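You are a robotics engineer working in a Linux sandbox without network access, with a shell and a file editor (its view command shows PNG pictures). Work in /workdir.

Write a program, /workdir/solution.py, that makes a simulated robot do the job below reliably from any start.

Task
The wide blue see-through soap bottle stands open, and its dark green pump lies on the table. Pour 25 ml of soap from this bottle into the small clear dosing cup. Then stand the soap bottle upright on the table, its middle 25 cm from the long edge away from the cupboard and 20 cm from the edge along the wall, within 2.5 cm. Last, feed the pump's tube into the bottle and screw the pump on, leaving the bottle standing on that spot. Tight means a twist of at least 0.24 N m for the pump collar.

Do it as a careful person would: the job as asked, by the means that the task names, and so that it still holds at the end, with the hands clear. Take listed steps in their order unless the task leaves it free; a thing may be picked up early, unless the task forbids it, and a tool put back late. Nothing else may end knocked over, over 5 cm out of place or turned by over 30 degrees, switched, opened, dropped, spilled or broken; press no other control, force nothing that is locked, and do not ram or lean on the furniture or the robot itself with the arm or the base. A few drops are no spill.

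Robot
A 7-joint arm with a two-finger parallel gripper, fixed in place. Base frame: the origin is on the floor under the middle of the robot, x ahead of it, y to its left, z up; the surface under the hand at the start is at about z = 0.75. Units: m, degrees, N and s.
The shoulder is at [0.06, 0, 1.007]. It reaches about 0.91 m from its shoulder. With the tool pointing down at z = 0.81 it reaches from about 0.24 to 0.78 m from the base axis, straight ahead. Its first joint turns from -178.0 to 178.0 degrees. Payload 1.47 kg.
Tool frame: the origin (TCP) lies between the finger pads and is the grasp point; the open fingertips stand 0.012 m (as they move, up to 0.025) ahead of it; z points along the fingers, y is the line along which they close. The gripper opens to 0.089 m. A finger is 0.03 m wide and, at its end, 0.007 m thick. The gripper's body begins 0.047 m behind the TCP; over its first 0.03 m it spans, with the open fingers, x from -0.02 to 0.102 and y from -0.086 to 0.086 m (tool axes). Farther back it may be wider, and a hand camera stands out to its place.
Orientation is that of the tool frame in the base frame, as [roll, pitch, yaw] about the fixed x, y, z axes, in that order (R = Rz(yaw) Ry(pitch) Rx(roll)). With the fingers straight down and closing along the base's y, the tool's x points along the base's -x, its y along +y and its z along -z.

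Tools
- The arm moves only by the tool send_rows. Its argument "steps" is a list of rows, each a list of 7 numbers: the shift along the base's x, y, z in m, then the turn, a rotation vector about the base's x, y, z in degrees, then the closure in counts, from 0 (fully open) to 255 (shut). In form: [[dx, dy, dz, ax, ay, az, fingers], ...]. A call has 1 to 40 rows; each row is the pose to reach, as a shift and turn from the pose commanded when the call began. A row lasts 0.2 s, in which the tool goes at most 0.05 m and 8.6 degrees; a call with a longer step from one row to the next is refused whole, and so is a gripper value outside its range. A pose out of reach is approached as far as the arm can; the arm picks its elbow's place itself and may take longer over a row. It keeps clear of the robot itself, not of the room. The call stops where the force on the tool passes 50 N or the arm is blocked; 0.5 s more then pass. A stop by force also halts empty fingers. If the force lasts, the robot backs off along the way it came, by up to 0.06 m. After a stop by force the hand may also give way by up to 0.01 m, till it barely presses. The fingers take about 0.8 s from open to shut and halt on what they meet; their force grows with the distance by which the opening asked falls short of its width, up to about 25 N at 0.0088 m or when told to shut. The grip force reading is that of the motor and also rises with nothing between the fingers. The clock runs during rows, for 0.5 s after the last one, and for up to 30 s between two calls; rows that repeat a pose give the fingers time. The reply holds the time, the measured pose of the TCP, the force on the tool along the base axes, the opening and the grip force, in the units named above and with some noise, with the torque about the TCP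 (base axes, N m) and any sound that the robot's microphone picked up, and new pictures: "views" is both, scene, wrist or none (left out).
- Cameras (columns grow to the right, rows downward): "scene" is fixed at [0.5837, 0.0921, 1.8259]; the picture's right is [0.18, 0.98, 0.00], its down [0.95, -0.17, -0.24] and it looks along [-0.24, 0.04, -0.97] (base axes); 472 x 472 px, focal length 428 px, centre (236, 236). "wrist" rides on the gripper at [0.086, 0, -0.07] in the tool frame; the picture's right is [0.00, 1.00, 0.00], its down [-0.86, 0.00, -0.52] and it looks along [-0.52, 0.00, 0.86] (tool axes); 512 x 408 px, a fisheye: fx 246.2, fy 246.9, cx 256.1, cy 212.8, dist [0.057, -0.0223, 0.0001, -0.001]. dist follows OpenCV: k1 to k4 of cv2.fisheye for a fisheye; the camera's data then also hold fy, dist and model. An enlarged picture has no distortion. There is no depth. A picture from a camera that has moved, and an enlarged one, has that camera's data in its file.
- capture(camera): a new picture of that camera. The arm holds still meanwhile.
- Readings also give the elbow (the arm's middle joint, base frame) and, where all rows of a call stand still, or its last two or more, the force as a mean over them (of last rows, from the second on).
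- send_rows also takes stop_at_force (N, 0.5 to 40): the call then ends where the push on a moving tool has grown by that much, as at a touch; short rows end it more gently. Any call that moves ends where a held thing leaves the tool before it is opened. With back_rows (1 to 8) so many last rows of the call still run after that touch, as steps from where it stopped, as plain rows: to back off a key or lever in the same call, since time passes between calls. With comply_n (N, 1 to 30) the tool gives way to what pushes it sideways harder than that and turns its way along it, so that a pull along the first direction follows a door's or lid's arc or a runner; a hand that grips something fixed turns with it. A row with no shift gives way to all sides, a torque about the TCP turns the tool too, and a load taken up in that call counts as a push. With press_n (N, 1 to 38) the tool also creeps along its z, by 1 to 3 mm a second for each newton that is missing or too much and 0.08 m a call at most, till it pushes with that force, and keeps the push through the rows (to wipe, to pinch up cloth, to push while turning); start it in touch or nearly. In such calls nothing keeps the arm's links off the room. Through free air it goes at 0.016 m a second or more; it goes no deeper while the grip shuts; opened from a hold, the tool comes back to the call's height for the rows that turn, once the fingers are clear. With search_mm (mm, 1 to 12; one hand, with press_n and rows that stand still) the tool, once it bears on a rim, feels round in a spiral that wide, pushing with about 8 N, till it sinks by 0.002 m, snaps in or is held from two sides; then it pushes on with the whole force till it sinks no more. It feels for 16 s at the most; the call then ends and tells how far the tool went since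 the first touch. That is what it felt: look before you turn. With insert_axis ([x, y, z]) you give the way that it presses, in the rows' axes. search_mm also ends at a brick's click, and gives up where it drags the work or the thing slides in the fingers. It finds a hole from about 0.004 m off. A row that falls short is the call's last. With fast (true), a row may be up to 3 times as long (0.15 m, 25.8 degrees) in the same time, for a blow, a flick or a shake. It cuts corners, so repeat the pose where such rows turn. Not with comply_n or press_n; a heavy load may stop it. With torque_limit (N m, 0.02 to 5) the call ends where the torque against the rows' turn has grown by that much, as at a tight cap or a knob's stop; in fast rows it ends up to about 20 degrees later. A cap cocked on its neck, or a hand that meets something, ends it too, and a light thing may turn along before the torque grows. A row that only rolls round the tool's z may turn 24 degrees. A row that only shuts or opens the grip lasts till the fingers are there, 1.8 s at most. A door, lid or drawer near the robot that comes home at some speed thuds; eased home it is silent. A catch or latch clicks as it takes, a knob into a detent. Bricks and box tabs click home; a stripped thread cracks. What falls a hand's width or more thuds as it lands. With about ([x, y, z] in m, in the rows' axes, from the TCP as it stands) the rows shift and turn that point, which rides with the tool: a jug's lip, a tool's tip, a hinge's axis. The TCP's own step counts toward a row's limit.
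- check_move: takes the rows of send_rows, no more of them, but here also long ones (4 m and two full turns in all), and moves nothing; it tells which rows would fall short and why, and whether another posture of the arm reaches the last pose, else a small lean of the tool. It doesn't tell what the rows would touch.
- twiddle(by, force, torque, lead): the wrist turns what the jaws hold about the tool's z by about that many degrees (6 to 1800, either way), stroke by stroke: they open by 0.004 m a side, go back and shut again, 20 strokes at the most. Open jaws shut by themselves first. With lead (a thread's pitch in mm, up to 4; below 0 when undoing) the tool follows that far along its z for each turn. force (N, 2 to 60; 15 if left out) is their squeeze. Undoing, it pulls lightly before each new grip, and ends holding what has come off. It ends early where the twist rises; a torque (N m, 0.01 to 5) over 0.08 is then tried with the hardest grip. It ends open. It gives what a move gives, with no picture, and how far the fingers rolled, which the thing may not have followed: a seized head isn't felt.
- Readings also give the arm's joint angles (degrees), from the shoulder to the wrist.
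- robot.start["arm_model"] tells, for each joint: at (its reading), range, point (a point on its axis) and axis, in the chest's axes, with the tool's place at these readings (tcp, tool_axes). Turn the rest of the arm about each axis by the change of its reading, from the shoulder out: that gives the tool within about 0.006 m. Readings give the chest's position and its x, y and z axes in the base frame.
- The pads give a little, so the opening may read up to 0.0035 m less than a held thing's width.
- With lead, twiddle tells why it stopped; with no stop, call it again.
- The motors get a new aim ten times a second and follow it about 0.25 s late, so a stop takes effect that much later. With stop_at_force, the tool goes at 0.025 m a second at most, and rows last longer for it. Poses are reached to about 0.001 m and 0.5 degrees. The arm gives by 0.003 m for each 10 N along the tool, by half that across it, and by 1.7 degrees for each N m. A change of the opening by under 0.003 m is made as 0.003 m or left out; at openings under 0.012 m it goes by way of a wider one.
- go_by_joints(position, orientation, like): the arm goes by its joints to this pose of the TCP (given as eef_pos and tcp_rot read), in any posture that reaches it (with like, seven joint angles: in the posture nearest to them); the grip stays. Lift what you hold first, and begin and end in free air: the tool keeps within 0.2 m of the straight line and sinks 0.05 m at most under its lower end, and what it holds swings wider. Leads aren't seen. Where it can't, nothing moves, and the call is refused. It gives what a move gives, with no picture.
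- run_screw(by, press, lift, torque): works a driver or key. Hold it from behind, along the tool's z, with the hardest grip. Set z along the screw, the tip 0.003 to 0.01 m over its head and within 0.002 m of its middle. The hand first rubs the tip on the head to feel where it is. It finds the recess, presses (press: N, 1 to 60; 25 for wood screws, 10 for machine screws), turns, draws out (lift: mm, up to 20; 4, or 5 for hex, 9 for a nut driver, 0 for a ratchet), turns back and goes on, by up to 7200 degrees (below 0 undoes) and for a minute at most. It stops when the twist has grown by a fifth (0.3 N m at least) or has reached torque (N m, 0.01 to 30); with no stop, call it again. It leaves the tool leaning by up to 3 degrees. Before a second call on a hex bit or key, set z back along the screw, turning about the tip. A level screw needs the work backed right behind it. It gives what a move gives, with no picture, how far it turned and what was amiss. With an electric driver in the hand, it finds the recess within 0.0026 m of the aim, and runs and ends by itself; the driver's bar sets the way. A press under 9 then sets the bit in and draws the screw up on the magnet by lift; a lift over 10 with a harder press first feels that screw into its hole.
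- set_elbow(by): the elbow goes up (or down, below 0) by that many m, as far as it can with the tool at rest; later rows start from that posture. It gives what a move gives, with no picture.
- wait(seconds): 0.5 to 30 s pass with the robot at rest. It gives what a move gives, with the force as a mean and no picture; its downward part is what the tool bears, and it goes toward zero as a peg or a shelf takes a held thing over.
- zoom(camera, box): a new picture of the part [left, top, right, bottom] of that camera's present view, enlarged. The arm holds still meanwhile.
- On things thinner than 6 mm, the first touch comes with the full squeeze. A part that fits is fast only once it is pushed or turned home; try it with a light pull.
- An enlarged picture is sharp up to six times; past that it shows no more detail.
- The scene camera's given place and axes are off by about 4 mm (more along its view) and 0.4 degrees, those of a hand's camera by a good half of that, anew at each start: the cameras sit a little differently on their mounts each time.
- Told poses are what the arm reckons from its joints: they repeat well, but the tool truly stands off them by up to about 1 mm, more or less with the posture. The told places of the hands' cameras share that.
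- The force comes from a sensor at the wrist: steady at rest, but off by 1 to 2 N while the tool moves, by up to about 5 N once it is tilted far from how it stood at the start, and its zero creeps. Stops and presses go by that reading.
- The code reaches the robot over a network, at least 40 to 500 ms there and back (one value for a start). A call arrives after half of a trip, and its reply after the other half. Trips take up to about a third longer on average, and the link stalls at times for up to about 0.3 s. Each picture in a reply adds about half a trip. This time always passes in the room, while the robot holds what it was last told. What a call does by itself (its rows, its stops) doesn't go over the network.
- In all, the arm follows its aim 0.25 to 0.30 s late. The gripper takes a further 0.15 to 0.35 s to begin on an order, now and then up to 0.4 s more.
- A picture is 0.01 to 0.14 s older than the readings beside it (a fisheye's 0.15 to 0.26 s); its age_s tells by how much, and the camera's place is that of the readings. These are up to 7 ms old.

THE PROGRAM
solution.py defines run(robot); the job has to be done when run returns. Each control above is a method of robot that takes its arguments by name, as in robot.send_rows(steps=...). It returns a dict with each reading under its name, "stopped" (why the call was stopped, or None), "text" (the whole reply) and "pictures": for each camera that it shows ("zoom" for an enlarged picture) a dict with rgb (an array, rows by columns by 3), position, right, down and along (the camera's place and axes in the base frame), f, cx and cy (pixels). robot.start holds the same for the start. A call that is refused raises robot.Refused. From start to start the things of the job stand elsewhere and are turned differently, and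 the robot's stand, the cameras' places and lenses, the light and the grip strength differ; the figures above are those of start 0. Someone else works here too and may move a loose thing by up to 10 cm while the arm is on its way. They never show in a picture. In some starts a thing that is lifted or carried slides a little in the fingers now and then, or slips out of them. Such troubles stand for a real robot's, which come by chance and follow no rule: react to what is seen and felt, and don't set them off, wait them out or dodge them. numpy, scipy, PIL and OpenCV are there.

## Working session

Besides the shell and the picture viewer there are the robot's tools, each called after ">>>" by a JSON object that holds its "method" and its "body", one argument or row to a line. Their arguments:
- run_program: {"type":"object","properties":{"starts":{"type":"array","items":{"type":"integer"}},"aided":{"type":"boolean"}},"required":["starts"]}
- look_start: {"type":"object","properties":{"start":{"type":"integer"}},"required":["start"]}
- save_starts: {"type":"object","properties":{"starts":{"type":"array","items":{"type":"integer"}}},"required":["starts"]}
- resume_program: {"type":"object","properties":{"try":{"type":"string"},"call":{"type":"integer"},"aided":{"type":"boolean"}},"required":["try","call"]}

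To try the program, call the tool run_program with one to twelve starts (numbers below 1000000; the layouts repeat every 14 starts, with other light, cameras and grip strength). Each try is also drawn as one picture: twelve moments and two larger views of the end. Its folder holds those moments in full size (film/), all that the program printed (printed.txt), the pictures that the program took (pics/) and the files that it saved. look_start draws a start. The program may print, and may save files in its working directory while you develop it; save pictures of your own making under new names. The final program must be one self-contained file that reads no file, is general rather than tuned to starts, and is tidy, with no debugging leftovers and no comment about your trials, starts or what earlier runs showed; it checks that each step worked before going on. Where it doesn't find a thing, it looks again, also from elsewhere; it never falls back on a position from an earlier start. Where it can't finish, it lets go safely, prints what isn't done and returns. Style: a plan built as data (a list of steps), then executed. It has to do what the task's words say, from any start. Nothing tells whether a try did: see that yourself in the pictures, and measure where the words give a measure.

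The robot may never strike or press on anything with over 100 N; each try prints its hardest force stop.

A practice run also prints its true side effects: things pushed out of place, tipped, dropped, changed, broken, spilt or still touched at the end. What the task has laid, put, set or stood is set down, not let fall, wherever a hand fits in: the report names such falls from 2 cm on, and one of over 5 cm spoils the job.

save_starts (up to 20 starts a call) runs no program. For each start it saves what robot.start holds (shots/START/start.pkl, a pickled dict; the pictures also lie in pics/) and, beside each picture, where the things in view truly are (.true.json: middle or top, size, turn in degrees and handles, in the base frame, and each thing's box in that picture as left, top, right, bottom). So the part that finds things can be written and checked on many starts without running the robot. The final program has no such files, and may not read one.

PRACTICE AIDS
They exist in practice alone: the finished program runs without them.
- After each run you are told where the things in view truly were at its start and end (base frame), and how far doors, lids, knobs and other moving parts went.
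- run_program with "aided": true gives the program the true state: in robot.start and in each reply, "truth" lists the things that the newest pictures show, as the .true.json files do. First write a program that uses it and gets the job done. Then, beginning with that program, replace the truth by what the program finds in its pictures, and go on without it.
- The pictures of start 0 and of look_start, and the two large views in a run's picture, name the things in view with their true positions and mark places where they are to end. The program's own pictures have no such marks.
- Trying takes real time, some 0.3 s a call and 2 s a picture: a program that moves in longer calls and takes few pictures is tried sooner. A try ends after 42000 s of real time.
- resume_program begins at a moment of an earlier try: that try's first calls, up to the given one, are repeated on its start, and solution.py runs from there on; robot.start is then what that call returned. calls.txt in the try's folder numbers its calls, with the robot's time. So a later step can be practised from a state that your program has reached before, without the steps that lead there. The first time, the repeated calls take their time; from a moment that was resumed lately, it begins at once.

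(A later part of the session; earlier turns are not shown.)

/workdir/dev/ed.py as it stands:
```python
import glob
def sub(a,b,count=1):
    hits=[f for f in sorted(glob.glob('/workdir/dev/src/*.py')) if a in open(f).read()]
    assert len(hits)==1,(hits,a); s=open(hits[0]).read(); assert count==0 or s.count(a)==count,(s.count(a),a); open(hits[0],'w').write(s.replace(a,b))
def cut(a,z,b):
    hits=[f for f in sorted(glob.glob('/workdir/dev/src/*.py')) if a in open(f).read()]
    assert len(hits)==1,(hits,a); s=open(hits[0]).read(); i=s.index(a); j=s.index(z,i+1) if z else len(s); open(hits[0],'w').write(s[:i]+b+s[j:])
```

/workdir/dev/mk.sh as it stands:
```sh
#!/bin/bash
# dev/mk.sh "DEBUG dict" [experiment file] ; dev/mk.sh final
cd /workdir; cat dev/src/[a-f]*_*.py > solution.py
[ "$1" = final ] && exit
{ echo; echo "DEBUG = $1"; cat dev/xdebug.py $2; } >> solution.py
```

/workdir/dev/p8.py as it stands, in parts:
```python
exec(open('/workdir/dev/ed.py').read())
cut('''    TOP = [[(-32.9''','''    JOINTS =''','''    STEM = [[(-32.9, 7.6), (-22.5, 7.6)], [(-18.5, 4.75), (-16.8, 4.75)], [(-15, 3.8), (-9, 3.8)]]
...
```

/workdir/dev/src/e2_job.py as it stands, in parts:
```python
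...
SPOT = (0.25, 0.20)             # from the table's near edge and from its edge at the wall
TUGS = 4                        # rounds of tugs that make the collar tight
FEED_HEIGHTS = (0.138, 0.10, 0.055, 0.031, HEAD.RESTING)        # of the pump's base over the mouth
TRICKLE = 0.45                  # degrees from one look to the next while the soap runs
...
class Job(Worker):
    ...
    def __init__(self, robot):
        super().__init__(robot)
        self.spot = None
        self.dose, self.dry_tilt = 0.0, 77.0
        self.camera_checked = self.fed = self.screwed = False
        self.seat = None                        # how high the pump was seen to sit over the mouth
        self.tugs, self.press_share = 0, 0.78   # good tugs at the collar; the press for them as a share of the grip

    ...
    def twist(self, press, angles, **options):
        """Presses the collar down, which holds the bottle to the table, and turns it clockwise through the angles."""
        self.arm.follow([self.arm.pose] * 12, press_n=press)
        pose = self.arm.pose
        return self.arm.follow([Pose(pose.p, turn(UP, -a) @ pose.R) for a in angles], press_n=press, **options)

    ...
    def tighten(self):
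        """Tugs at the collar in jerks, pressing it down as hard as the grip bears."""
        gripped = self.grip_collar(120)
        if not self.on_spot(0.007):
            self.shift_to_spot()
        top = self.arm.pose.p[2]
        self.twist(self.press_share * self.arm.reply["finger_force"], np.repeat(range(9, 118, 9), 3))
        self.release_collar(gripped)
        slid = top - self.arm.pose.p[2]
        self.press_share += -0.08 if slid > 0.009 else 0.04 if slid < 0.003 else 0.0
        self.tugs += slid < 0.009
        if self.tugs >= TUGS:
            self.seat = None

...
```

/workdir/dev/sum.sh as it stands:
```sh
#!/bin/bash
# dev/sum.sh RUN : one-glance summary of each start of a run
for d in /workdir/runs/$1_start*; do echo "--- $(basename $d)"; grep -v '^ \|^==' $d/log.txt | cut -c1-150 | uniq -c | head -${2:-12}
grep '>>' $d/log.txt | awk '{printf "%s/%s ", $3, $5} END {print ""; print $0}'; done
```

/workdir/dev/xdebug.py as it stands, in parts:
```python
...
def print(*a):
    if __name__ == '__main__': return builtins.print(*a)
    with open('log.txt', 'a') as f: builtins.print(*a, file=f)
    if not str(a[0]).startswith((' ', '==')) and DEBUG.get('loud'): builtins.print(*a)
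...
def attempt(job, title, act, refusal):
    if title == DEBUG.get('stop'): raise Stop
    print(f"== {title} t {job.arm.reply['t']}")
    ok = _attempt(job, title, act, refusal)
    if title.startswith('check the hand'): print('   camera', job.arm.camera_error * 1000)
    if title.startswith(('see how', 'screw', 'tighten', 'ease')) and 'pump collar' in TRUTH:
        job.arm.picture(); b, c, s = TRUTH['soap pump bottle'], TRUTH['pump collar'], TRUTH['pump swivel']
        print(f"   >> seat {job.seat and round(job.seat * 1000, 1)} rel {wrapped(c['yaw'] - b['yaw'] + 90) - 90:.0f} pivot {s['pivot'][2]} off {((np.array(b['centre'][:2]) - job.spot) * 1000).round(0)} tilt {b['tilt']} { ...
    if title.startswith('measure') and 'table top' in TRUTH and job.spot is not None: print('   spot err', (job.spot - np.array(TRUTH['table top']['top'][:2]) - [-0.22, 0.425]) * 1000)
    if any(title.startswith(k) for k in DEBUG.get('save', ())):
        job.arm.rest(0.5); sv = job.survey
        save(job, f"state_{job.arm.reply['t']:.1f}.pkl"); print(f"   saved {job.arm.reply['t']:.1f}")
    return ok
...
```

```bash
cd /workdir; cat runs/056_start33/log.txt | cut -c1-600
```

```text
   on sponge t 432.6 p [0.7064, -0.1949, 0.9298] rot [180.0, 0.0, 0.1] F [-0.2, 0.6, 0.7] T [-0.05, 0.0, 0.0] w 0.0272 21.0 stopped in row 6: the force on the tool changed by as much as was asked; the commanded pos
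creep 20 -3/-227:0.04 -6/-227:0.08 -9/-227:0.13 -12/-227:0.16 -15/-227:0.19 -17/-226:0.21 -21/-226:0.22 -24/-226:0.24 z 0.9198 tilt 2
creep 22 -2/-227:0.24 -3/-226:0.24 -4/-226:0.25 -6/-227:0.25 -8/-226:0.25 -9/-227:0.26 -11/-226:0.26 -12/-227:0.27 z 0.9176 tilt 3
creep 24 -2/-226:0.27 -3/-226:0.29 -4/-227:0.29 -6/-226:0.29 -8/-227:0.29 -9/-227:0.29 -11/-228:0.29 -12/-228:0.29 z 0.9161 tilt 4
creep 26 -1/-227:0.29 -3/-227:0.29 -4/-228:0.31 -6/-228:0.31 -7/-228:0.32 -9/-228:0.32 z 0.9151 tilt 6
```

```bash
cd /workdir && cat > dev/t6.py <<'E'
import re,glob
for f in sorted(glob.glob('runs/04[2-3]_start*/log.txt')+glob.glob('runs/053_start*/log.txt')+glob.glob('runs/039_start*/log.txt')):
    t=open(f).read(); out=[]
    for blk in t.split('== ')[1:]:
        if not blk.startswith('tighten'): continue
        m=re.findall(r"'press_n': ([\d.]+)\} t [\d.]+ p \[[^,]*, [^,]*, ([\d.]+)\].*?T \[[^,]*, [^,]*, ([-\d.]+)\] w [\d.]+ ([\d.]+)",blk); r=re.search(r'rel (-?\d+)',blk)
        if len(m)>=3: out.append(f"{float(m[0][0]):.0f}N T{float(m[1][2])-float(m[0][2]):.2f} sl{(float(m[0][1])-float(m[2][1]))*1000:.0f} r{r and r.group(1)}")
        ff=m[0][3] if m else ''
    s=re.findall(r'seat None rel (-?\d+)',t)
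    if out: print(f.split('/')[1],ff,'|',' | '.join(out))
E
python3 dev/t6.py
```

```text
039_start1 27.8 | 22N T0.16 sl0 r58 | 23N T0.16 sl2 r54 | 24N T0.18 sl2 r53 | 25N T0.18 sl3 r53
039_start3 27.6 | 22N T0.15 sl1 r85 | 23N T0.20 sl4 r83 | 23N T0.16 sl2 r83 | 24N T0.20 sl3 r82
039_start4 27.5 | 22N T0.16 sl5 r-20 | 22N T0.14 sl9 r-21 | 20N T0.13 sl1 r-21 | 21N T0.15 sl3 r-21 | 20N T0.17 sl4 r-21
039_start5 27.7 | 21N T0.15 sl1 r30 | 23N T0.16 sl2 r29 | 23N T0.19 sl1 r28 | 24N T0.22 sl2 r28
042_start10 24.8 | 19N T0.06 sl2 r-5 | 20N T0.13 sl2 r-6 | 21N T0.16 sl4 r-7 | 21N T0.14 sl3 r-7
042_start11 28.4 | 22N T0.22 sl1 r-27 | 23N T0.22 sl2 r-28 | 24N T0.17 sl2 r-30 | 25N T0.22 sl3 r-30
042_start12 27.6 | 21N T0.17 sl3 r-215 | 22N T0.20 sl8 r-215 | 22N T0.12 sl7 r-216 | 22N T0.17 sl8 r-215
042_start13 28.2 | 22N T0.14 sl4 r10 | 22N T0.16 sl4 r9 | 22N T0.18 sl5 r9 | 22N T0.19 sl3 r9
042_start6 28.5 | 22N T0.17 sl3 r-53 | 22N T0.14 sl1 r-53 | 21N T0.19 sl1 r-53 | 23N T0.20 sl2 r-53
042_start7 27.6 | 22N T0.15 sl2 r-45 | 23N T0.15 sl3 r-46 | 23N T0.17 sl3 r-46 | 22N T0.19 sl2 r-46
042_start8 27.7 | 22N T0.10 sl0 r-70 | 23N T0.18 sl0 r-70 | 24N T0.11 sl0 r-72 | 25N T0.22 sl1 r-72
043_start28 27.6 | 22N T0.13 sl2 r57 | 23N T0.16 sl4 r56 | 23N T0.20 sl4 r56 | 23N T0.14 sl1 r55
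043_start29 28.3 | 22N T0.18 sl1 r-195 | 23N T0.22 sl3 r-196 | 22N T0.14 sl2 r-197 | 24N T0.16 sl1 r-197
053_start28 27.0 | 22N T0.10 sl2 r44 | 23N T0.17 sl7 r43 | 23N T0.21 sl3 r42 | 22N T0.14 sl3 r42
053_start33 21.0 | 16N T0.07 sl0 r-226 | 17N T0.13 sl1 r-226 | 18N T0.06 sl-0 r-225 | 19N T0.13 sl1 r-226
```

```bash
cd /workdir && python3 - <<'E'
exec(open('dev/ed.py').read())
sub("""        self.tugs, self.press_share = 0, 0.78   # good tugs at the collar; the press for them as a share of the grip""",
    """        self.tugs, self.press = 0, 21.0         # good rounds of tugs at the collar, and the press for the next""")
sub("self.twist(self.press_share * self.arm.reply[\"finger_force\"], np.repeat", "self.twist(self.press, np.repeat")
sub("""        self.press_share += -0.08 if slid > 0.009 else 0.04 if slid < 0.003 else 0.0
""", """        self.press = min(self.press + (-2 if slid > 0.009 else 2 if slid < 0.003 else 0), HARDEST_PRESS)
""")
sub("""TUGS = 4                        # rounds of tugs that make the collar tight
""", """TUGS, HARDEST_PRESS = 4, 25.0   # rounds of tugs that make the collar tight, and the N that hold the bottle meanwhile
""")
s=open('dev/xdebug.py').read().replace("share {job.press_share:.2f}","press {job.press:.0f}"); open('dev/xdebug.py','w').write(s)
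E
dev/mk.sh "dict(dry=1, after=1)"; python3 -c "import solution"
```

```text
(no output)
```

>>> {"method": "run_program", "body": {
  "starts": [34,35,36,37,38,39,40,41],
  "aided": true
}}

```text
start 34: the program ran to its end; ended at 469 s after 265 calls; force stops 0; side effects: none; picture: runs/057_start34/film.png
truly, at the start (base frame, m): soap pump bottle middle [0.41, 0.057, 0.817], turned 158.0 degrees; dosing cup middle [0.506, 0.082, 0.774], turned 87.0 degrees; table top top [0.75, -0.025, 0.75], turned 0.0 degrees; jar lid middle [0.64, -0.2, 0.779], turned 0.0 degrees; travel jar middle [0.64, -0.2, 0.766], turned 0.0 degrees; soap pump middle [0.706, 0.151, 0.76], slid to -0.0 (shut 0.0, open 0.011); pump swivel middle [0.703, 0.172, 0.763], turned to -0.0 degrees (shut 0.0, open 360.0)
truly, at the end (base frame, m): soap pump bottle middle [0.531, 0.405, 0.817], turned -17.0 degrees; dosing cup middle [0.506, 0.082, 0.774], turned 87.0 degrees; table top top [0.75, -0.025, 0.75], turned 0.0 degrees; soap pump middle [0.532, 0.401, 0.913], slid to -0.0 (shut 0.0, open 0.011); pump swivel middle [0.531, 0.405, 0.893], turned to 0.1 degrees (shut 0.0, open 360.0); pump collar middle [0.531, 0.405, 0.825], turned -82.0 degrees; white spray button middle [0.749, 0.277, 0.859], slid to -0.0 (shut 0.0, open 0.005); spray hood middle [0.749, 0.277, 0.856], turned -25.0 degrees; spray top middle [0.749, 0.277, 0.803], turned -25.0 degrees; blue spray button middle [0.811, 0.267, 0.874], slid to -0.0 (shut 0.0, open 0.005); slim spray bottle middle [0.749, 0.277, 0.795], turned -25.0 degrees; spray top middle [0.811, 0.267, 0.811], turned 20.0 degrees; tall spray bottle middle [0.811, 0.267, 0.803], turned 20.0 degrees
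truly, parts that move: soap pump slides from 0 (shut) to 11 (open) mm: -0 at the start, -0 to -0 on the way, -0 at the end; pump swivel turns from 0 (shut) to 360 (open) degrees: -0 at the start, -0 to 0.1 on the way, 0.1 at the end; white spray button slides from 0 (shut) to 5 (open) mm: -0 at the start, -0 to -0 on the way, -0 at the end; blue spray button slides from 0 (shut) to 5 (open) mm: -0 at the start, -0 to -0 on the way, -0 at the end

start 35: the program ran to its end; ended at 399 s after 209 calls; force stops 0; side effects: none; picture: runs/057_start35/film.png
truly, at the start (base frame, m): soap pump bottle middle [0.615, 0.453, 0.817], turned 126.0 degrees; dosing cup middle [0.469, 0.05, 0.774], turned -58.0 degrees; table top top [0.7, 0.025, 0.75], turned 0.0 degrees
truly, at the end (base frame, m): soap pump bottle middle [0.479, 0.456, 0.817], turned 52.0 degrees; dosing cup middle [0.469, 0.05, 0.774], turned -58.0 degrees; soap pump middle [0.483, 0.456, 0.913], slid to -0.0 (shut 0.0, open 0.011); pump swivel middle [0.479, 0.456, 0.893], turned to 0.0 degrees (shut 0.0, open 360.0); pump collar middle [0.479, 0.456, 0.825], turned 3.0 degrees; white spray button middle [0.699, 0.582, 0.859], slid to -0.0 (shut 0.0, open 0.005); spray hood middle [0.699, 0.582, 0.856], turned -25.0 degrees; spray top middle [0.699, 0.582, 0.803], turned -25.0 degrees; blue spray button middle [0.761, 0.572, 0.874], slid to -0.0 (shut 0.0, open 0.005); spray top middle [0.761, 0.572, 0.811], turned 20.0 degrees; slim spray bottle middle [0.699, 0.582, 0.795], turned -25.0 degrees; tall spray bottle middle [0.761, 0.572, 0.803], turned 20.0 degrees
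truly, parts that move: white spray button slides from 0 (shut) to 5 (open) mm: -0 at the start, -0 to -0 on the way, -0 at the end; blue spray button slides from 0 (shut) to 5 (open) mm: -0 at the start, -0 to -0 on the way, -0 at the end; soap pump slides from 0 (shut) to 11 (open) mm: -0 at the start, -0 to -0 on the way, -0 at the end; pump swivel turns from 0 (shut) to 360 (open) degrees: -0 at the start, -0 to -0 on the way, 0 at the end

start 36: the program ran to its end; ended at 426 s after 227 calls; force stops 0; side effects: none; picture: runs/057_start36/film.png
truly, at the start (base frame, m): soap pump bottle middle [0.31, 0.141, 0.817], turned -148.0 degrees; dosing cup middle [0.268, 0.007, 0.774], turned -152.0 degrees; table top top [0.7, -0.025, 0.75], turned 0.0 degrees
truly, at the end (base frame, m): soap pump bottle middle [0.483, 0.405, 0.817], turned -63.0 degrees; soap pump middle [0.488, 0.405, 0.913], slid to -0.0 (shut 0.0, open 0.011); pump swivel middle [0.483, 0.405, 0.893], turned to 0.0 degrees (shut 0.0, open 360.0); pump collar middle [0.483, 0.405, 0.825], turned -6.0 degrees; white spray button middle [0.699, 0.482, 0.859], slid to -0.0 (shut 0.0, open 0.005); spray hood middle [0.699, 0.482, 0.856], turned -25.0 degrees; spray top middle [0.699, 0.482, 0.803], turned -25.0 degrees; blue spray button middle [0.761, 0.472, 0.874], slid to -0.0 (shut 0.0, open 0.005); spray top middle [0.761, 0.472, 0.811], turned 20.0 degrees; slim spray bottle middle [0.699, 0.482, 0.795], turned -25.0 degrees; tall spray bottle middle [0.761, 0.472, 0.803], turned 20.0 degrees
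truly, parts that move: soap pump slides from 0 (shut) to 11 (open) mm: -0 at the start, -0 to -0 on the way, -0 at the end; pump swivel turns from 0 (shut) to 360 (open) degrees: -0 at the start, -0 to -0 on the way, 0 at the end; white spray button slides from 0 (shut) to 5 (open) mm: -0 at the start, -0 to -0 on the way, -0 at the end; blue spray button slides from 0 (shut) to 5 (open) mm: -0 at the start, -0 to -0 on the way, -0 at the end

start 37: the program ran to its end; ended at 444 s after 227 calls; force stops 0; side effects: none; picture: runs/057_start37/film.png
truly, at the start (base frame, m): soap pump bottle middle [0.577, 0.412, 0.817], turned 158.0 degrees; dosing cup middle [0.755, 0.079, 0.774], turned -37.0 degrees; table top top [0.7, 0.025, 0.75], turned 0.0 degrees; jar lid middle [0.59, -0.15, 0.779], turned 0.0 degrees; bottle cap middle [0.6, -0.28, 0.831], turned -85.0 degrees; medium travel bottle middle [0.6, -0.28, 0.793], turned -85.0 degrees; bottle cap middle [0.69, -0.285, 0.831], turned -95.0 degrees; sponge middle [0.72, -0.15, 0.766]; soap pump middle [0.656, 0.201, 0.76], slid to -0.0 (shut 0.0, open 0.011)
truly, at the end (base frame, m): soap pump bottle middle [0.476, 0.456, 0.817], turned 97.0 degrees; dosing cup middle [0.755, 0.079, 0.774], turned -37.0 degrees; soap pump middle [0.48, 0.458, 0.913], slid to -0.0 (shut 0.0, open 0.011); pump swivel middle [0.476, 0.456, 0.893], turned to -0.0 degrees (shut 0.0, open 360.0); pump collar middle [0.476, 0.456, 0.825], turned 22.0 degrees; white spray button middle [0.78, 0.496, 0.859], slid to -0.0 (shut 0.0, open 0.005); spray hood middle [0.78, 0.496, 0.856], turned -25.0 degrees; spray top middle [0.78, 0.496, 0.803], turned -25.0 degrees; slim spray bottle middle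 [0.78, 0.496, 0.795], turned -25.0 degrees; spray top middle [0.841, 0.486, 0.811], turned 20.0 degrees; tall spray bottle middle [0.841, 0.486, 0.803], turned 20.0 degrees
truly, parts that move: soap pump slides from 0 (shut) to 11 (open) mm: -0 at the start, -0 to -0 on the way, -0 at the end; white spray button slides from 0 (shut) to 5 (open) mm: -0 at the start, -0 to -0 on the way, -0 at the end; blue spray button slides from 0 (shut) to 5 (open) mm: -0 at the start, -0 to -0 on the way, -0 at the end; pump swivel turns from 0 (shut) to 360 (open) degrees: -0 at the start, -0 to -0 on the way, -0 at the end

start 38: the program ran to its end; ended at 386 s after 208 calls; force stops 0; side effects: none; picture: runs/057_start38/film.png
truly, at the start (base frame, m): soap pump bottle middle [0.319, 0.225, 0.817], turned 84.0 degrees; dosing cup middle [0.395, 0.117, 0.774], turned -160.0 degrees; table top top [0.7, -0.025, 0.75], turned 0.0 degrees
truly, at the end (base frame, m): soap pump bottle middle [0.494, 0.408, 0.817], turned 21.0 degrees; dosing cup middle [0.395, 0.117, 0.774], turned -160.0 degrees; soap pump middle [0.497, 0.41, 0.913], slid to -0.0 (shut 0.0, open 0.011); pump swivel middle [0.494, 0.408, 0.893], turned to -0.0 degrees (shut 0.0, open 360.0); pump collar middle [0.494, 0.408, 0.825], turned 24.0 degrees; white spray button middle [0.782, 0.446, 0.859], slid to -0.0 (shut 0.0, open 0.005); spray hood middle [0.782, 0.446, 0.856], turned -25.0 degrees; spray top middle [0.782, 0.446, 0.803], turned -25.0 degrees; slim spray bottle middle [0.782, 0.446, 0.795], turned -25.0 degrees; tall spray bottle middle [0.844, 0.436, 0.803], turned 20.0 degrees
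truly, parts that move: white spray button slides from 0 (shut) to 5 (open) mm: -0 at the start, -0 to -0 on the way, -0 at the end; blue spray button slides from 0 (shut) to 5 (open) mm: -0 at the start, -0 to -0 on the way, -0 at the end; soap pump slides from 0 (shut) to 11 (open) mm: -0 at the start, -0 to -0 on the way, -0 at the end; pump swivel turns from 0 (shut) to 360 (open) degrees: -0 at the start, -0 to -0 on the way, -0 at the end

start 39: the program ran to its end; ended at 457 s after 227 calls; force stops 0; side effects: none; picture: runs/057_start39/film.png
truly, at the start (base frame, m): soap pump bottle middle [0.471, 0.085, 0.817], turned 4.0 degrees; dosing cup middle [0.288, -0.186, 0.774], turned -100.0 degrees; table top top [0.7, -0.025, 0.75], turned 0.0 degrees
truly, at the end (base frame, m): soap pump bottle middle [0.488, 0.406, 0.817], turned -97.0 degrees; dosing cup middle [0.288, -0.186, 0.774], turned -100.0 degrees; table top top [0.7, -0.025, 0.75], turned 0.0 degrees; soap pump middle [0.492, 0.406, 0.913], slid to -0.0 (shut 0.0, open 0.011); pump swivel middle [0.488, 0.406, 0.893], turned to 0.0 degrees (shut 0.0, open 360.0); pump collar middle [0.488, 0.406, 0.825], turned -6.0 degrees; white spray button middle [0.699, 0.318, 0.859], slid to -0.0 (shut 0.0, open 0.005); spray hood middle [0.699, 0.318, 0.856], turned -25.0 degrees; spray top middle [0.699, 0.318, 0.803], turned -25.0 degrees; blue spray button middle [0.761, 0.308, 0.874], slid to -0.0 (shut 0.0, open 0.005); slim spray bottle middle [0.699, 0.318, 0.795], turned -25.0 degrees; spray top middle [0.761, 0.308, 0.811], turned 20.0 degrees; tall spray bottle middle [0.761, 0.308, 0.803], turned 20.0 degrees
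truly, parts that move: white spray button slides from 0 (shut) to 5 (open) mm: -0 at the start, -0 to -0 on the way, -0 at the end; blue spray button slides from 0 (shut) to 5 (open) mm: -0 at the start, -0 to -0 on the way, -0 at the end; soap pump slides from 0 (shut) to 11 (open) mm: -0 at the start, -0 to -0 on the way, -0 at the end; kitchen scale tare button slides from 0 (shut) to 2 (open) mm: -0 at the start, -0 to -0 on the way, -0 at the end; pump swivel turns from 0 (shut) to 360 (open) degrees: -0 at the start, -0 to -0 on the way, 0 at the end

start 40: the program ran to its end; ended at 446 s after 218 calls; force stops 0; side effects: none; picture: runs/057_start40/film.png
truly, at the start (base frame, m): soap pump bottle middle [0.393, 0.07, 0.817], turned 81.0 degrees; dosing cup middle [0.678, -0.079, 0.774], turned -80.0 degrees; table top top [0.7, -0.025, 0.75], turned 0.0 degrees
truly, at the end (base frame, m): soap pump bottle middle [0.48, 0.403, 0.817], turned -119.0 degrees; dosing cup middle [0.678, -0.079, 0.774], turned -80.0 degrees; table top top [0.7, -0.025, 0.75], turned 0.0 degrees; soap pump middle [0.484, 0.404, 0.913], slid to -0.0 (shut 0.0, open 0.011); pump swivel middle [0.48, 0.403, 0.893], turned to 0.0 degrees (shut 0.0, open 360.0); pump collar middle [0.48, 0.403, 0.825], turned 8.0 degrees; white spray button middle [0.699, 0.343, 0.859], slid to -0.0 (shut 0.0, open 0.005); spray hood middle [0.699, 0.343, 0.856], turned -25.0 degrees; spray top middle [0.699, 0.343, 0.803], turned -25.0 degrees; blue spray button middle [0.761, 0.333, 0.874], slid to -0.0 (shut 0.0, open 0.005); slim spray bottle middle [0.699, 0.343, 0.795], turned -25.0 degrees; spray top middle [0.761, 0.333, 0.811], turned 20.0 degrees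; tall spray bottle middle [0.761, 0.333, 0.803], turned 20.0 degrees
truly, parts that move: white spray button slides from 0 (shut) to 5 (open) mm: -0 at the start, -0 to -0 on the way, -0 at the end; blue spray button slides from 0 (shut) to 5 (open) mm: -0 at the start, -0 to -0 on the way, -0 at the end; soap pump slides from 0 (shut) to 11 (open) mm: -0 at the start, -0 to -0 on the way, -0 at the end; kitchen scale tare button slides from 0 (shut) to 2 (open) mm: -0 at the start, -0 to -0 on the way, -0 at the end; pump swivel turns from 0 (shut) to 360 (open) degrees: -0 at the start, -0 to -0 on the way, 0 at the end

start 41: the program ran to its end; ended at 388 s after 210 calls; force stops 0; side effects: none; picture: runs/057_start41/film.png
truly, at the start (base frame, m): soap pump bottle middle [0.276, 0.19, 0.817], turned 125.0 degrees; dosing cup middle [0.519, 0.0, 0.774], turned 113.0 degrees; table top top [0.7, 0.025, 0.75], turned 0.0 degrees
truly, at the end (base frame, m): soap pump bottle middle [0.485, 0.456, 0.817], turned -11.0 degrees; dosing cup middle [0.519, 0.0, 0.774], turned 113.0 degrees; soap pump middle [0.489, 0.456, 0.913], slid to -0.0 (shut 0.0, open 0.011); pump swivel middle [0.485, 0.456, 0.893], turned to -0.0 degrees (shut 0.0, open 360.0); pump collar middle [0.485, 0.456, 0.825], turned 1.0 degrees; white spray button middle [0.699, 0.367, 0.859], slid to -0.0 (shut 0.0, open 0.005); spray hood middle [0.699, 0.367, 0.856], turned -25.0 degrees; spray top middle [0.699, 0.367, 0.803], turned -25.0 degrees; blue spray button middle [0.761, 0.357, 0.874], slid to -0.0 (shut 0.0, open 0.005); slim spray bottle middle [0.699, 0.367, 0.795], turned -25.0 degrees; spray top middle [0.761, 0.357, 0.811], turned 20.0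 degrees; tall spray bottle middle [0.761, 0.357, 0.803], turned 20.0 degrees
truly, parts that move: white spray button slides from 0 (shut) to 5 (open) mm: -0 at the start, -0 to -0 on the way, -0 at the end; blue spray button slides from 0 (shut) to 5 (open) mm: -0 at the start, -0 to -0 on the way, -0 at the end; soap pump slides from 0 (shut) to 11 (open) mm: -0 at the start, -0 to -0 on the way, -0 at the end; pump swivel turns from 0 (shut) to 360 (open) degrees: -0 at the start, -0 to -0 on the way, -0 at the end
```

```bash
cd /workdir; dev/sum.sh 057; sed -i "s#^for f in .*#import sys\nfor f in sorted(glob.glob(f'runs/{sys.argv[1]}_start*/log.txt')):#" dev/t6.py; python3 dev/t6.py 057
```

```text
--- 057_start34
      1 pick up the pump: a move did not arrive: stopped in row 7: the held thing left the tool; the commanded pose is now the measured one
      1 the pump slipped out of the fingers
      1 pick up the pump: a move did not arrive: stopped in row 6: the held thing left the tool; the commanded pose is now the measured one
      1 the pump slipped out of the fingers
      1 Done, with 25.0 ml in the cup.
6.9/28 6.9/-122 6.9/89 None/-56 3.7/-56 3.7/-64 3.7/-64 3.7/-64 3.7/-65 None/-65 1.2/-65 
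   >> seat 1.2 rel -65 pivot 0.89 off [-1. -2.] tilt 0 0 press 23 tugs 4
--- 057_start35
      1 Done, with 25.0 ml in the cup.
6.2/46 6.2/-102 6.2/-252 None/-38 3.1/-38 3.1/-46 3.1/-47 3.1/-48 None/-49 4.4/-49 
   >> seat 4.4 rel -49 pivot 0.89 off [-6. -2.] tilt 0 0 press 25 tugs 4
--- 057_start36
      1 Done, with 25.0 ml in the cup.
7.4/-226 7.4/-18 7.4/-161 7.4/63 None/62 3.9/62 3.9/58 3.9/57 3.9/57 None/57 3.9/57 
   >> seat 3.9 rel 57 pivot 0.89 off [-2. -1.] tilt 0 0 press 25 tugs 4
--- 057_start37
      1 pick up the pump: a move did not arrive: stopped in row 8: the held thing left the tool; the commanded pose is now the measured one
      1 the pump slipped out of the fingers
      1 Done, with 25.0 ml in the cup.
7.7/16 7.7/-134 7.7/80 None/-66 3.6/-66 3.6/-74 3.6/-75 3.6/-74 None/-75 4.5/-75 
   >> seat 4.5 rel -75 pivot 0.89 off [-9. -1.] tilt 0 0 press 21 tugs 4
--- 057_start38
      1 Done, with 25.0 ml in the cup.
5.3/83 5.3/-70 5.3/-217 None/13 1.7/13 1.7/6 1.7/4 1.7/3 None/3 2.2/3 
   >> seat 2.2 rel 3 pivot 0.89 off [8. 1.] tilt 0 0 press 23 tugs 4
--- 057_start39
      1 Done, with 25.0 ml in the cup.
6.6/-177 6.6/36 6.6/-109 6.6/-255 None/-262 3.0/-262 3.0/-267 3.0/-268 3.0/-269 None/-269 2.8/-269 
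   >> seat 2.8 rel -269 pivot 0.89 off [2. 1.] tilt 0 0 press 21 tugs 4
--- 057_start40
      1 Done, with 25.0 ml in the cup.
5.1/-152 5.1/58 5.1/-92 None/-224 2.7/-224 2.7/-231 2.7/-231 2.7/-232 None/-233 2.7/-233 
   >> seat 2.7 rel -233 pivot 0.89 off [-4. -3.] tilt 0 0 press 25 tugs 4
--- 057_start41
      1 Done, with 25.0 ml in the cup.
7.4/-254 7.4/-41 7.4/-192 None/22 3.2/22 3.2/14 3.2/13 3.2/13 None/12 4.5/12 
   >> seat 4.5 rel 12 pivot 0.89 off [-1. -2.] tilt 0 0 press 25 tugs 4
057_start34 23.5 | 21N T0.14 sl2 r-64 | 23N T0.13 sl9 r-64 | 21N T0.05 sl4 r-64 | 21N T0.17 sl4 r-65 | 21N T0.12 sl3 r-65
057_start35 26.6 | 21N T0.15 sl-0 r-46 | 23N T0.21 sl2 r-47 | 25N T0.08 sl2 r-48 | 25N T0.13 sl2 r-49
057_start36 28.5 | 21N T0.11 sl1 r58 | 23N T0.19 sl4 r57 | 23N T0.22 sl7 r57 | 23N T0.17 sl2 r57
057_start37 23.8 | 21N T0.16 sl4 r-74 | 21N T0.16 sl5 r-75 | 21N T0.13 sl5 r-74 | 21N T0.21 sl6 r-75
057_start38 28.3 | 21N T0.19 sl1 r6 | 23N T0.18 sl4 r4 | 23N T0.15 sl4 r3 | 23N T0.12 sl3 r3
057_start39 25.4 | 21N T0.10 sl3 r-267 | 21N T0.16 sl2 r-268 | 21N T0.13 sl3 r-269 | 21N T0.17 sl3 r-269
057_start40 27.8 | 21N T0.11 sl1 r-231 | 23N T0.20 sl2 r-231 | 23N T0.17 sl1 r-232 | 25N T0.15 sl2 r-233
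057_start41 27.8 | 21N T0.16 sl1 r14 | 23N T0.15 sl1 r13 | 25N T0.15 sl3 r13 | 25N T0.16 sl2 r12
```

```bash
cd /workdir && for s in 34 37; do echo "--- $s"; awk '/^== find the pump/{p=1} /^== feed/{p=0} p' runs/057_start$s/log.txt | cut -c1-190; done; for s in 35 36 38 39 40 41; do grep -A9 "== pick up the pump" runs/057_start$s/log.txt | grep grip | tail -1 | cut -c1-150; done
```

```text
--- 34
== find the pump t 104.3
      fit pump s 0.78 moved [7.4 8.3 1.8] err [-0.6  4.3  1.8] side 1 ax [0.02 0.99 0.13] 1.0s
== pick up the pump t 107.5
      fit pump s 0.64 moved [ 0.3  0.  -1.3] err [-0.3  4.3  0.5] side 1 ax [0.02 0.99 0.13] 1.0s
      fit pump s 0.73 moved [ 0.  -0.6  3.3] err [-0.3  3.7  3.8] side 2 ax [0.02 0.99 0.11] 1.0s
      fit pump s 0.61 moved [-0.1  0.7 -2.4] err [-0.4  4.4  1.4] side 3 ax [0.02 0.99 0.13] 1.1s
   send_rows{} t 124.7 p [0.7017, 0.1812, 0.8493] rot [180.0, -44.9, 88.8] F [0.2, -0.4, 0.0] T [0.06, 0.03, 0.03] w 0.0 19.2 stopped in row 7: the held thing left the tool; the commanded po
pick up the pump: a move did not arrive: stopped in row 7: the held thing left the tool; the commanded pose is now the measured one
the pump slipped out of the fingers
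== find the pump t 128.0
      fit pump s 0.75 moved [ 6.2 -5.6  0.8] err [-0.8  4.4 -0.2] side -3 ax [0.05 1.   0.07] 1.1s
== pick up the pump t 136.2
      fit pump s 0.63 moved [ 1.7 -2.9  1.7] err [1.  1.5 1.5] side -2 ax [0.06 1.   0.06] 1.2s
      fit pump s 0.70 moved [-1.2  1.6  1.6] err [-0.2  3.1  3.1] side -2 ax [0.06 1.   0.05] 1.1s
      fit pump s 0.61 moved [-0.7  0.8 -2.2] err [-0.9  3.9  0.8] side -2 ax [0.06 1.   0.07] 1.0s
   send_rows{} t 156.8 p [0.7171, 0.2023, 0.8384] rot [179.8, -45.0, 86.5] F [-0.4, -0.3, 0.0] T [0.05, -0.04, -0.04] w 0.0 17.6 stopped in row 6: the held thing left the tool; the commanded
pick up the pump: a move did not arrive: stopped in row 6: the held thing left the tool; the commanded pose is now the measured one
the pump slipped out of the fingers
== find the pump t 160.2
      fit pump s 0.77 moved [-2.   0.8 -0.6] err [-1.   5.8 -0.6] side -0 ax [0.02 0.99 0.13] 1.0s
== pick up the pump t 166.6
      fit pump s 0.65 moved [ 0.7 -2.1  2.3] err [-0.2  3.8  1.7] side 0 ax [0.03 0.99 0.13] 1.1s
      fit pump s 0.71 moved [ 0.3 -0.3  2.1] err [0.1 3.5 3.8] side 2 ax [0.03 0.99 0.12] 1.0s
      fit pump s 0.60 moved [-0.3  1.6 -2.8] err [-0.2  5.1  1. ] side 2 ax [0.03 0.99 0.13] 0.9s
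      fit pump s 0.76 moved [-0.3 -0.2  0. ] err [-0.1  3.9  1.4] grip [-12.2   0.1   9.3] th 51.5 y -0.5 [ 0.  1. -0.] 0.9s
      fit pump s 0.76 moved [-0.   0.1  0.2] err [-0.1  4.   1.5] grip [-12.1   0.1   9.2] th 51.4 y -0.5 [ 0.  1. -0.] 0.9s
--- 37
== find the pump t 113.4
      fit pump s 0.82 moved [-2.5 -3.4  1.5] err [-0.5  2.6  1.5] side 2 ax [0.02 0.99 0.13] 1.0s
== pick up the pump t 117.2
      fit pump s 0.72 moved [ 0.2  0.1 -0.6] err [-0.3  2.7  0.9] side 2 ax [0.02 0.99 0.13] 1.1s
      fit pump s 0.83 moved [-0.  -1.1  2.5] err [-0.3  1.6  3.4] side 2 ax [0.02 0.99 0.12] 1.0s
      fit pump s 0.69 moved [-0.4  1.2 -2.1] err [-0.7  2.9  1.3] side 3 ax [0.02 0.99 0.13] 1.1s
   send_rows{} t 136.6 p [0.6531, 0.2288, 0.8498] rot [179.7, -44.7, 88.7] F [0.9, 0.4, 0.1] T [-0.05, 0.09, 0.11] w 0.0 17.6 stopped in row 8: the held thing left the tool; the commanded po
pick up the pump: a move did not arrive: stopped in row 8: the held thing left the tool; the commanded pose is now the measured one
the pump slipped out of the fingers
== find the pump t 140.3
      fit pump s 0.82 moved [ 1.3 -5.1  2.6] err [0.3 1.9 2.6] side 3 ax [-0.03  0.99  0.13] 1.1s
== pick up the pump t 148.7
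      fit pump s 0.72 moved [-0.3 -0.1 -1.5] err [0.  1.8 1.1] side 5 ax [-0.03  0.99  0.13] 1.1s
      fit pump s 0.84 moved [-0.1 -1.   2.1] err [-0.   0.8  3.2] side 6 ax [-0.03  0.99  0.12] 1.0s
      fit pump s 0.71 moved [-0.3  1.1 -2.7] err [-0.3  1.9  0.5] side 5 ax [-0.03  0.99  0.14] 1.0s
      fit pump s 0.83 moved [-0.1  0.3  0. ] err [-1.   1.9 -0.2] grip [-13.2  -0.3   9.3] th 51.6 y -0.5 [ 0.  1. -0.] 1.0s
      fit pump s 0.83 moved [ 0.  0. -0.] err [-0.9  1.9 -0.2] grip [-13.2  -0.3   9.3] th 51.7 y -0.5 [0. 1. 0.] 0.9s
      fit pump s 0.82 moved [ 0.  -0.1 -0.1] err [-0.5  1.4 -2.6] grip [-13.6   0.4   8.7] th 51.4 y -0.4 [-0.  1. -0.] 1.0s
      fit pump s 0.82 moved [ 0.1 -0.1 -0. ] err [ 0.8  0.6 -3.1] grip [-14.2  -0.5   8.8] th 51.9 y -0.7 [0. 1. 0.] 0.9s
      fit pump s 0.78 moved [-0. -0.  0.] err [ 0.3 -0.5 -2.8] grip [-12.6   0.2  10. ] th 51.6 y 0.3 [ 0.  1. -0.] 1.0s
      fit pump s 0.80 moved [ 0.1 -0.2 -0.1] err [ 0.3  0.5 -2.7] grip [-13.7  -0.6   9.5] th 51.8 y -0.6 [ 0.  1. -0.] 0.9s
      fit pump s 0.79 moved [-0. -0. -0.] err [-0.7  0.9 -2.7] grip [-11.2  -0.   10.8] th 51.9 y -0.6 [0. 1. 0.] 0.9s
      fit pump s 0.79 moved [ 0.1 -0.  -0.1] err [ 0.3  0.6 -1.8] grip [-15.4   0.1  13. ] th 60.5 y -0.1 [0. 1. 0.] 1.0s
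```

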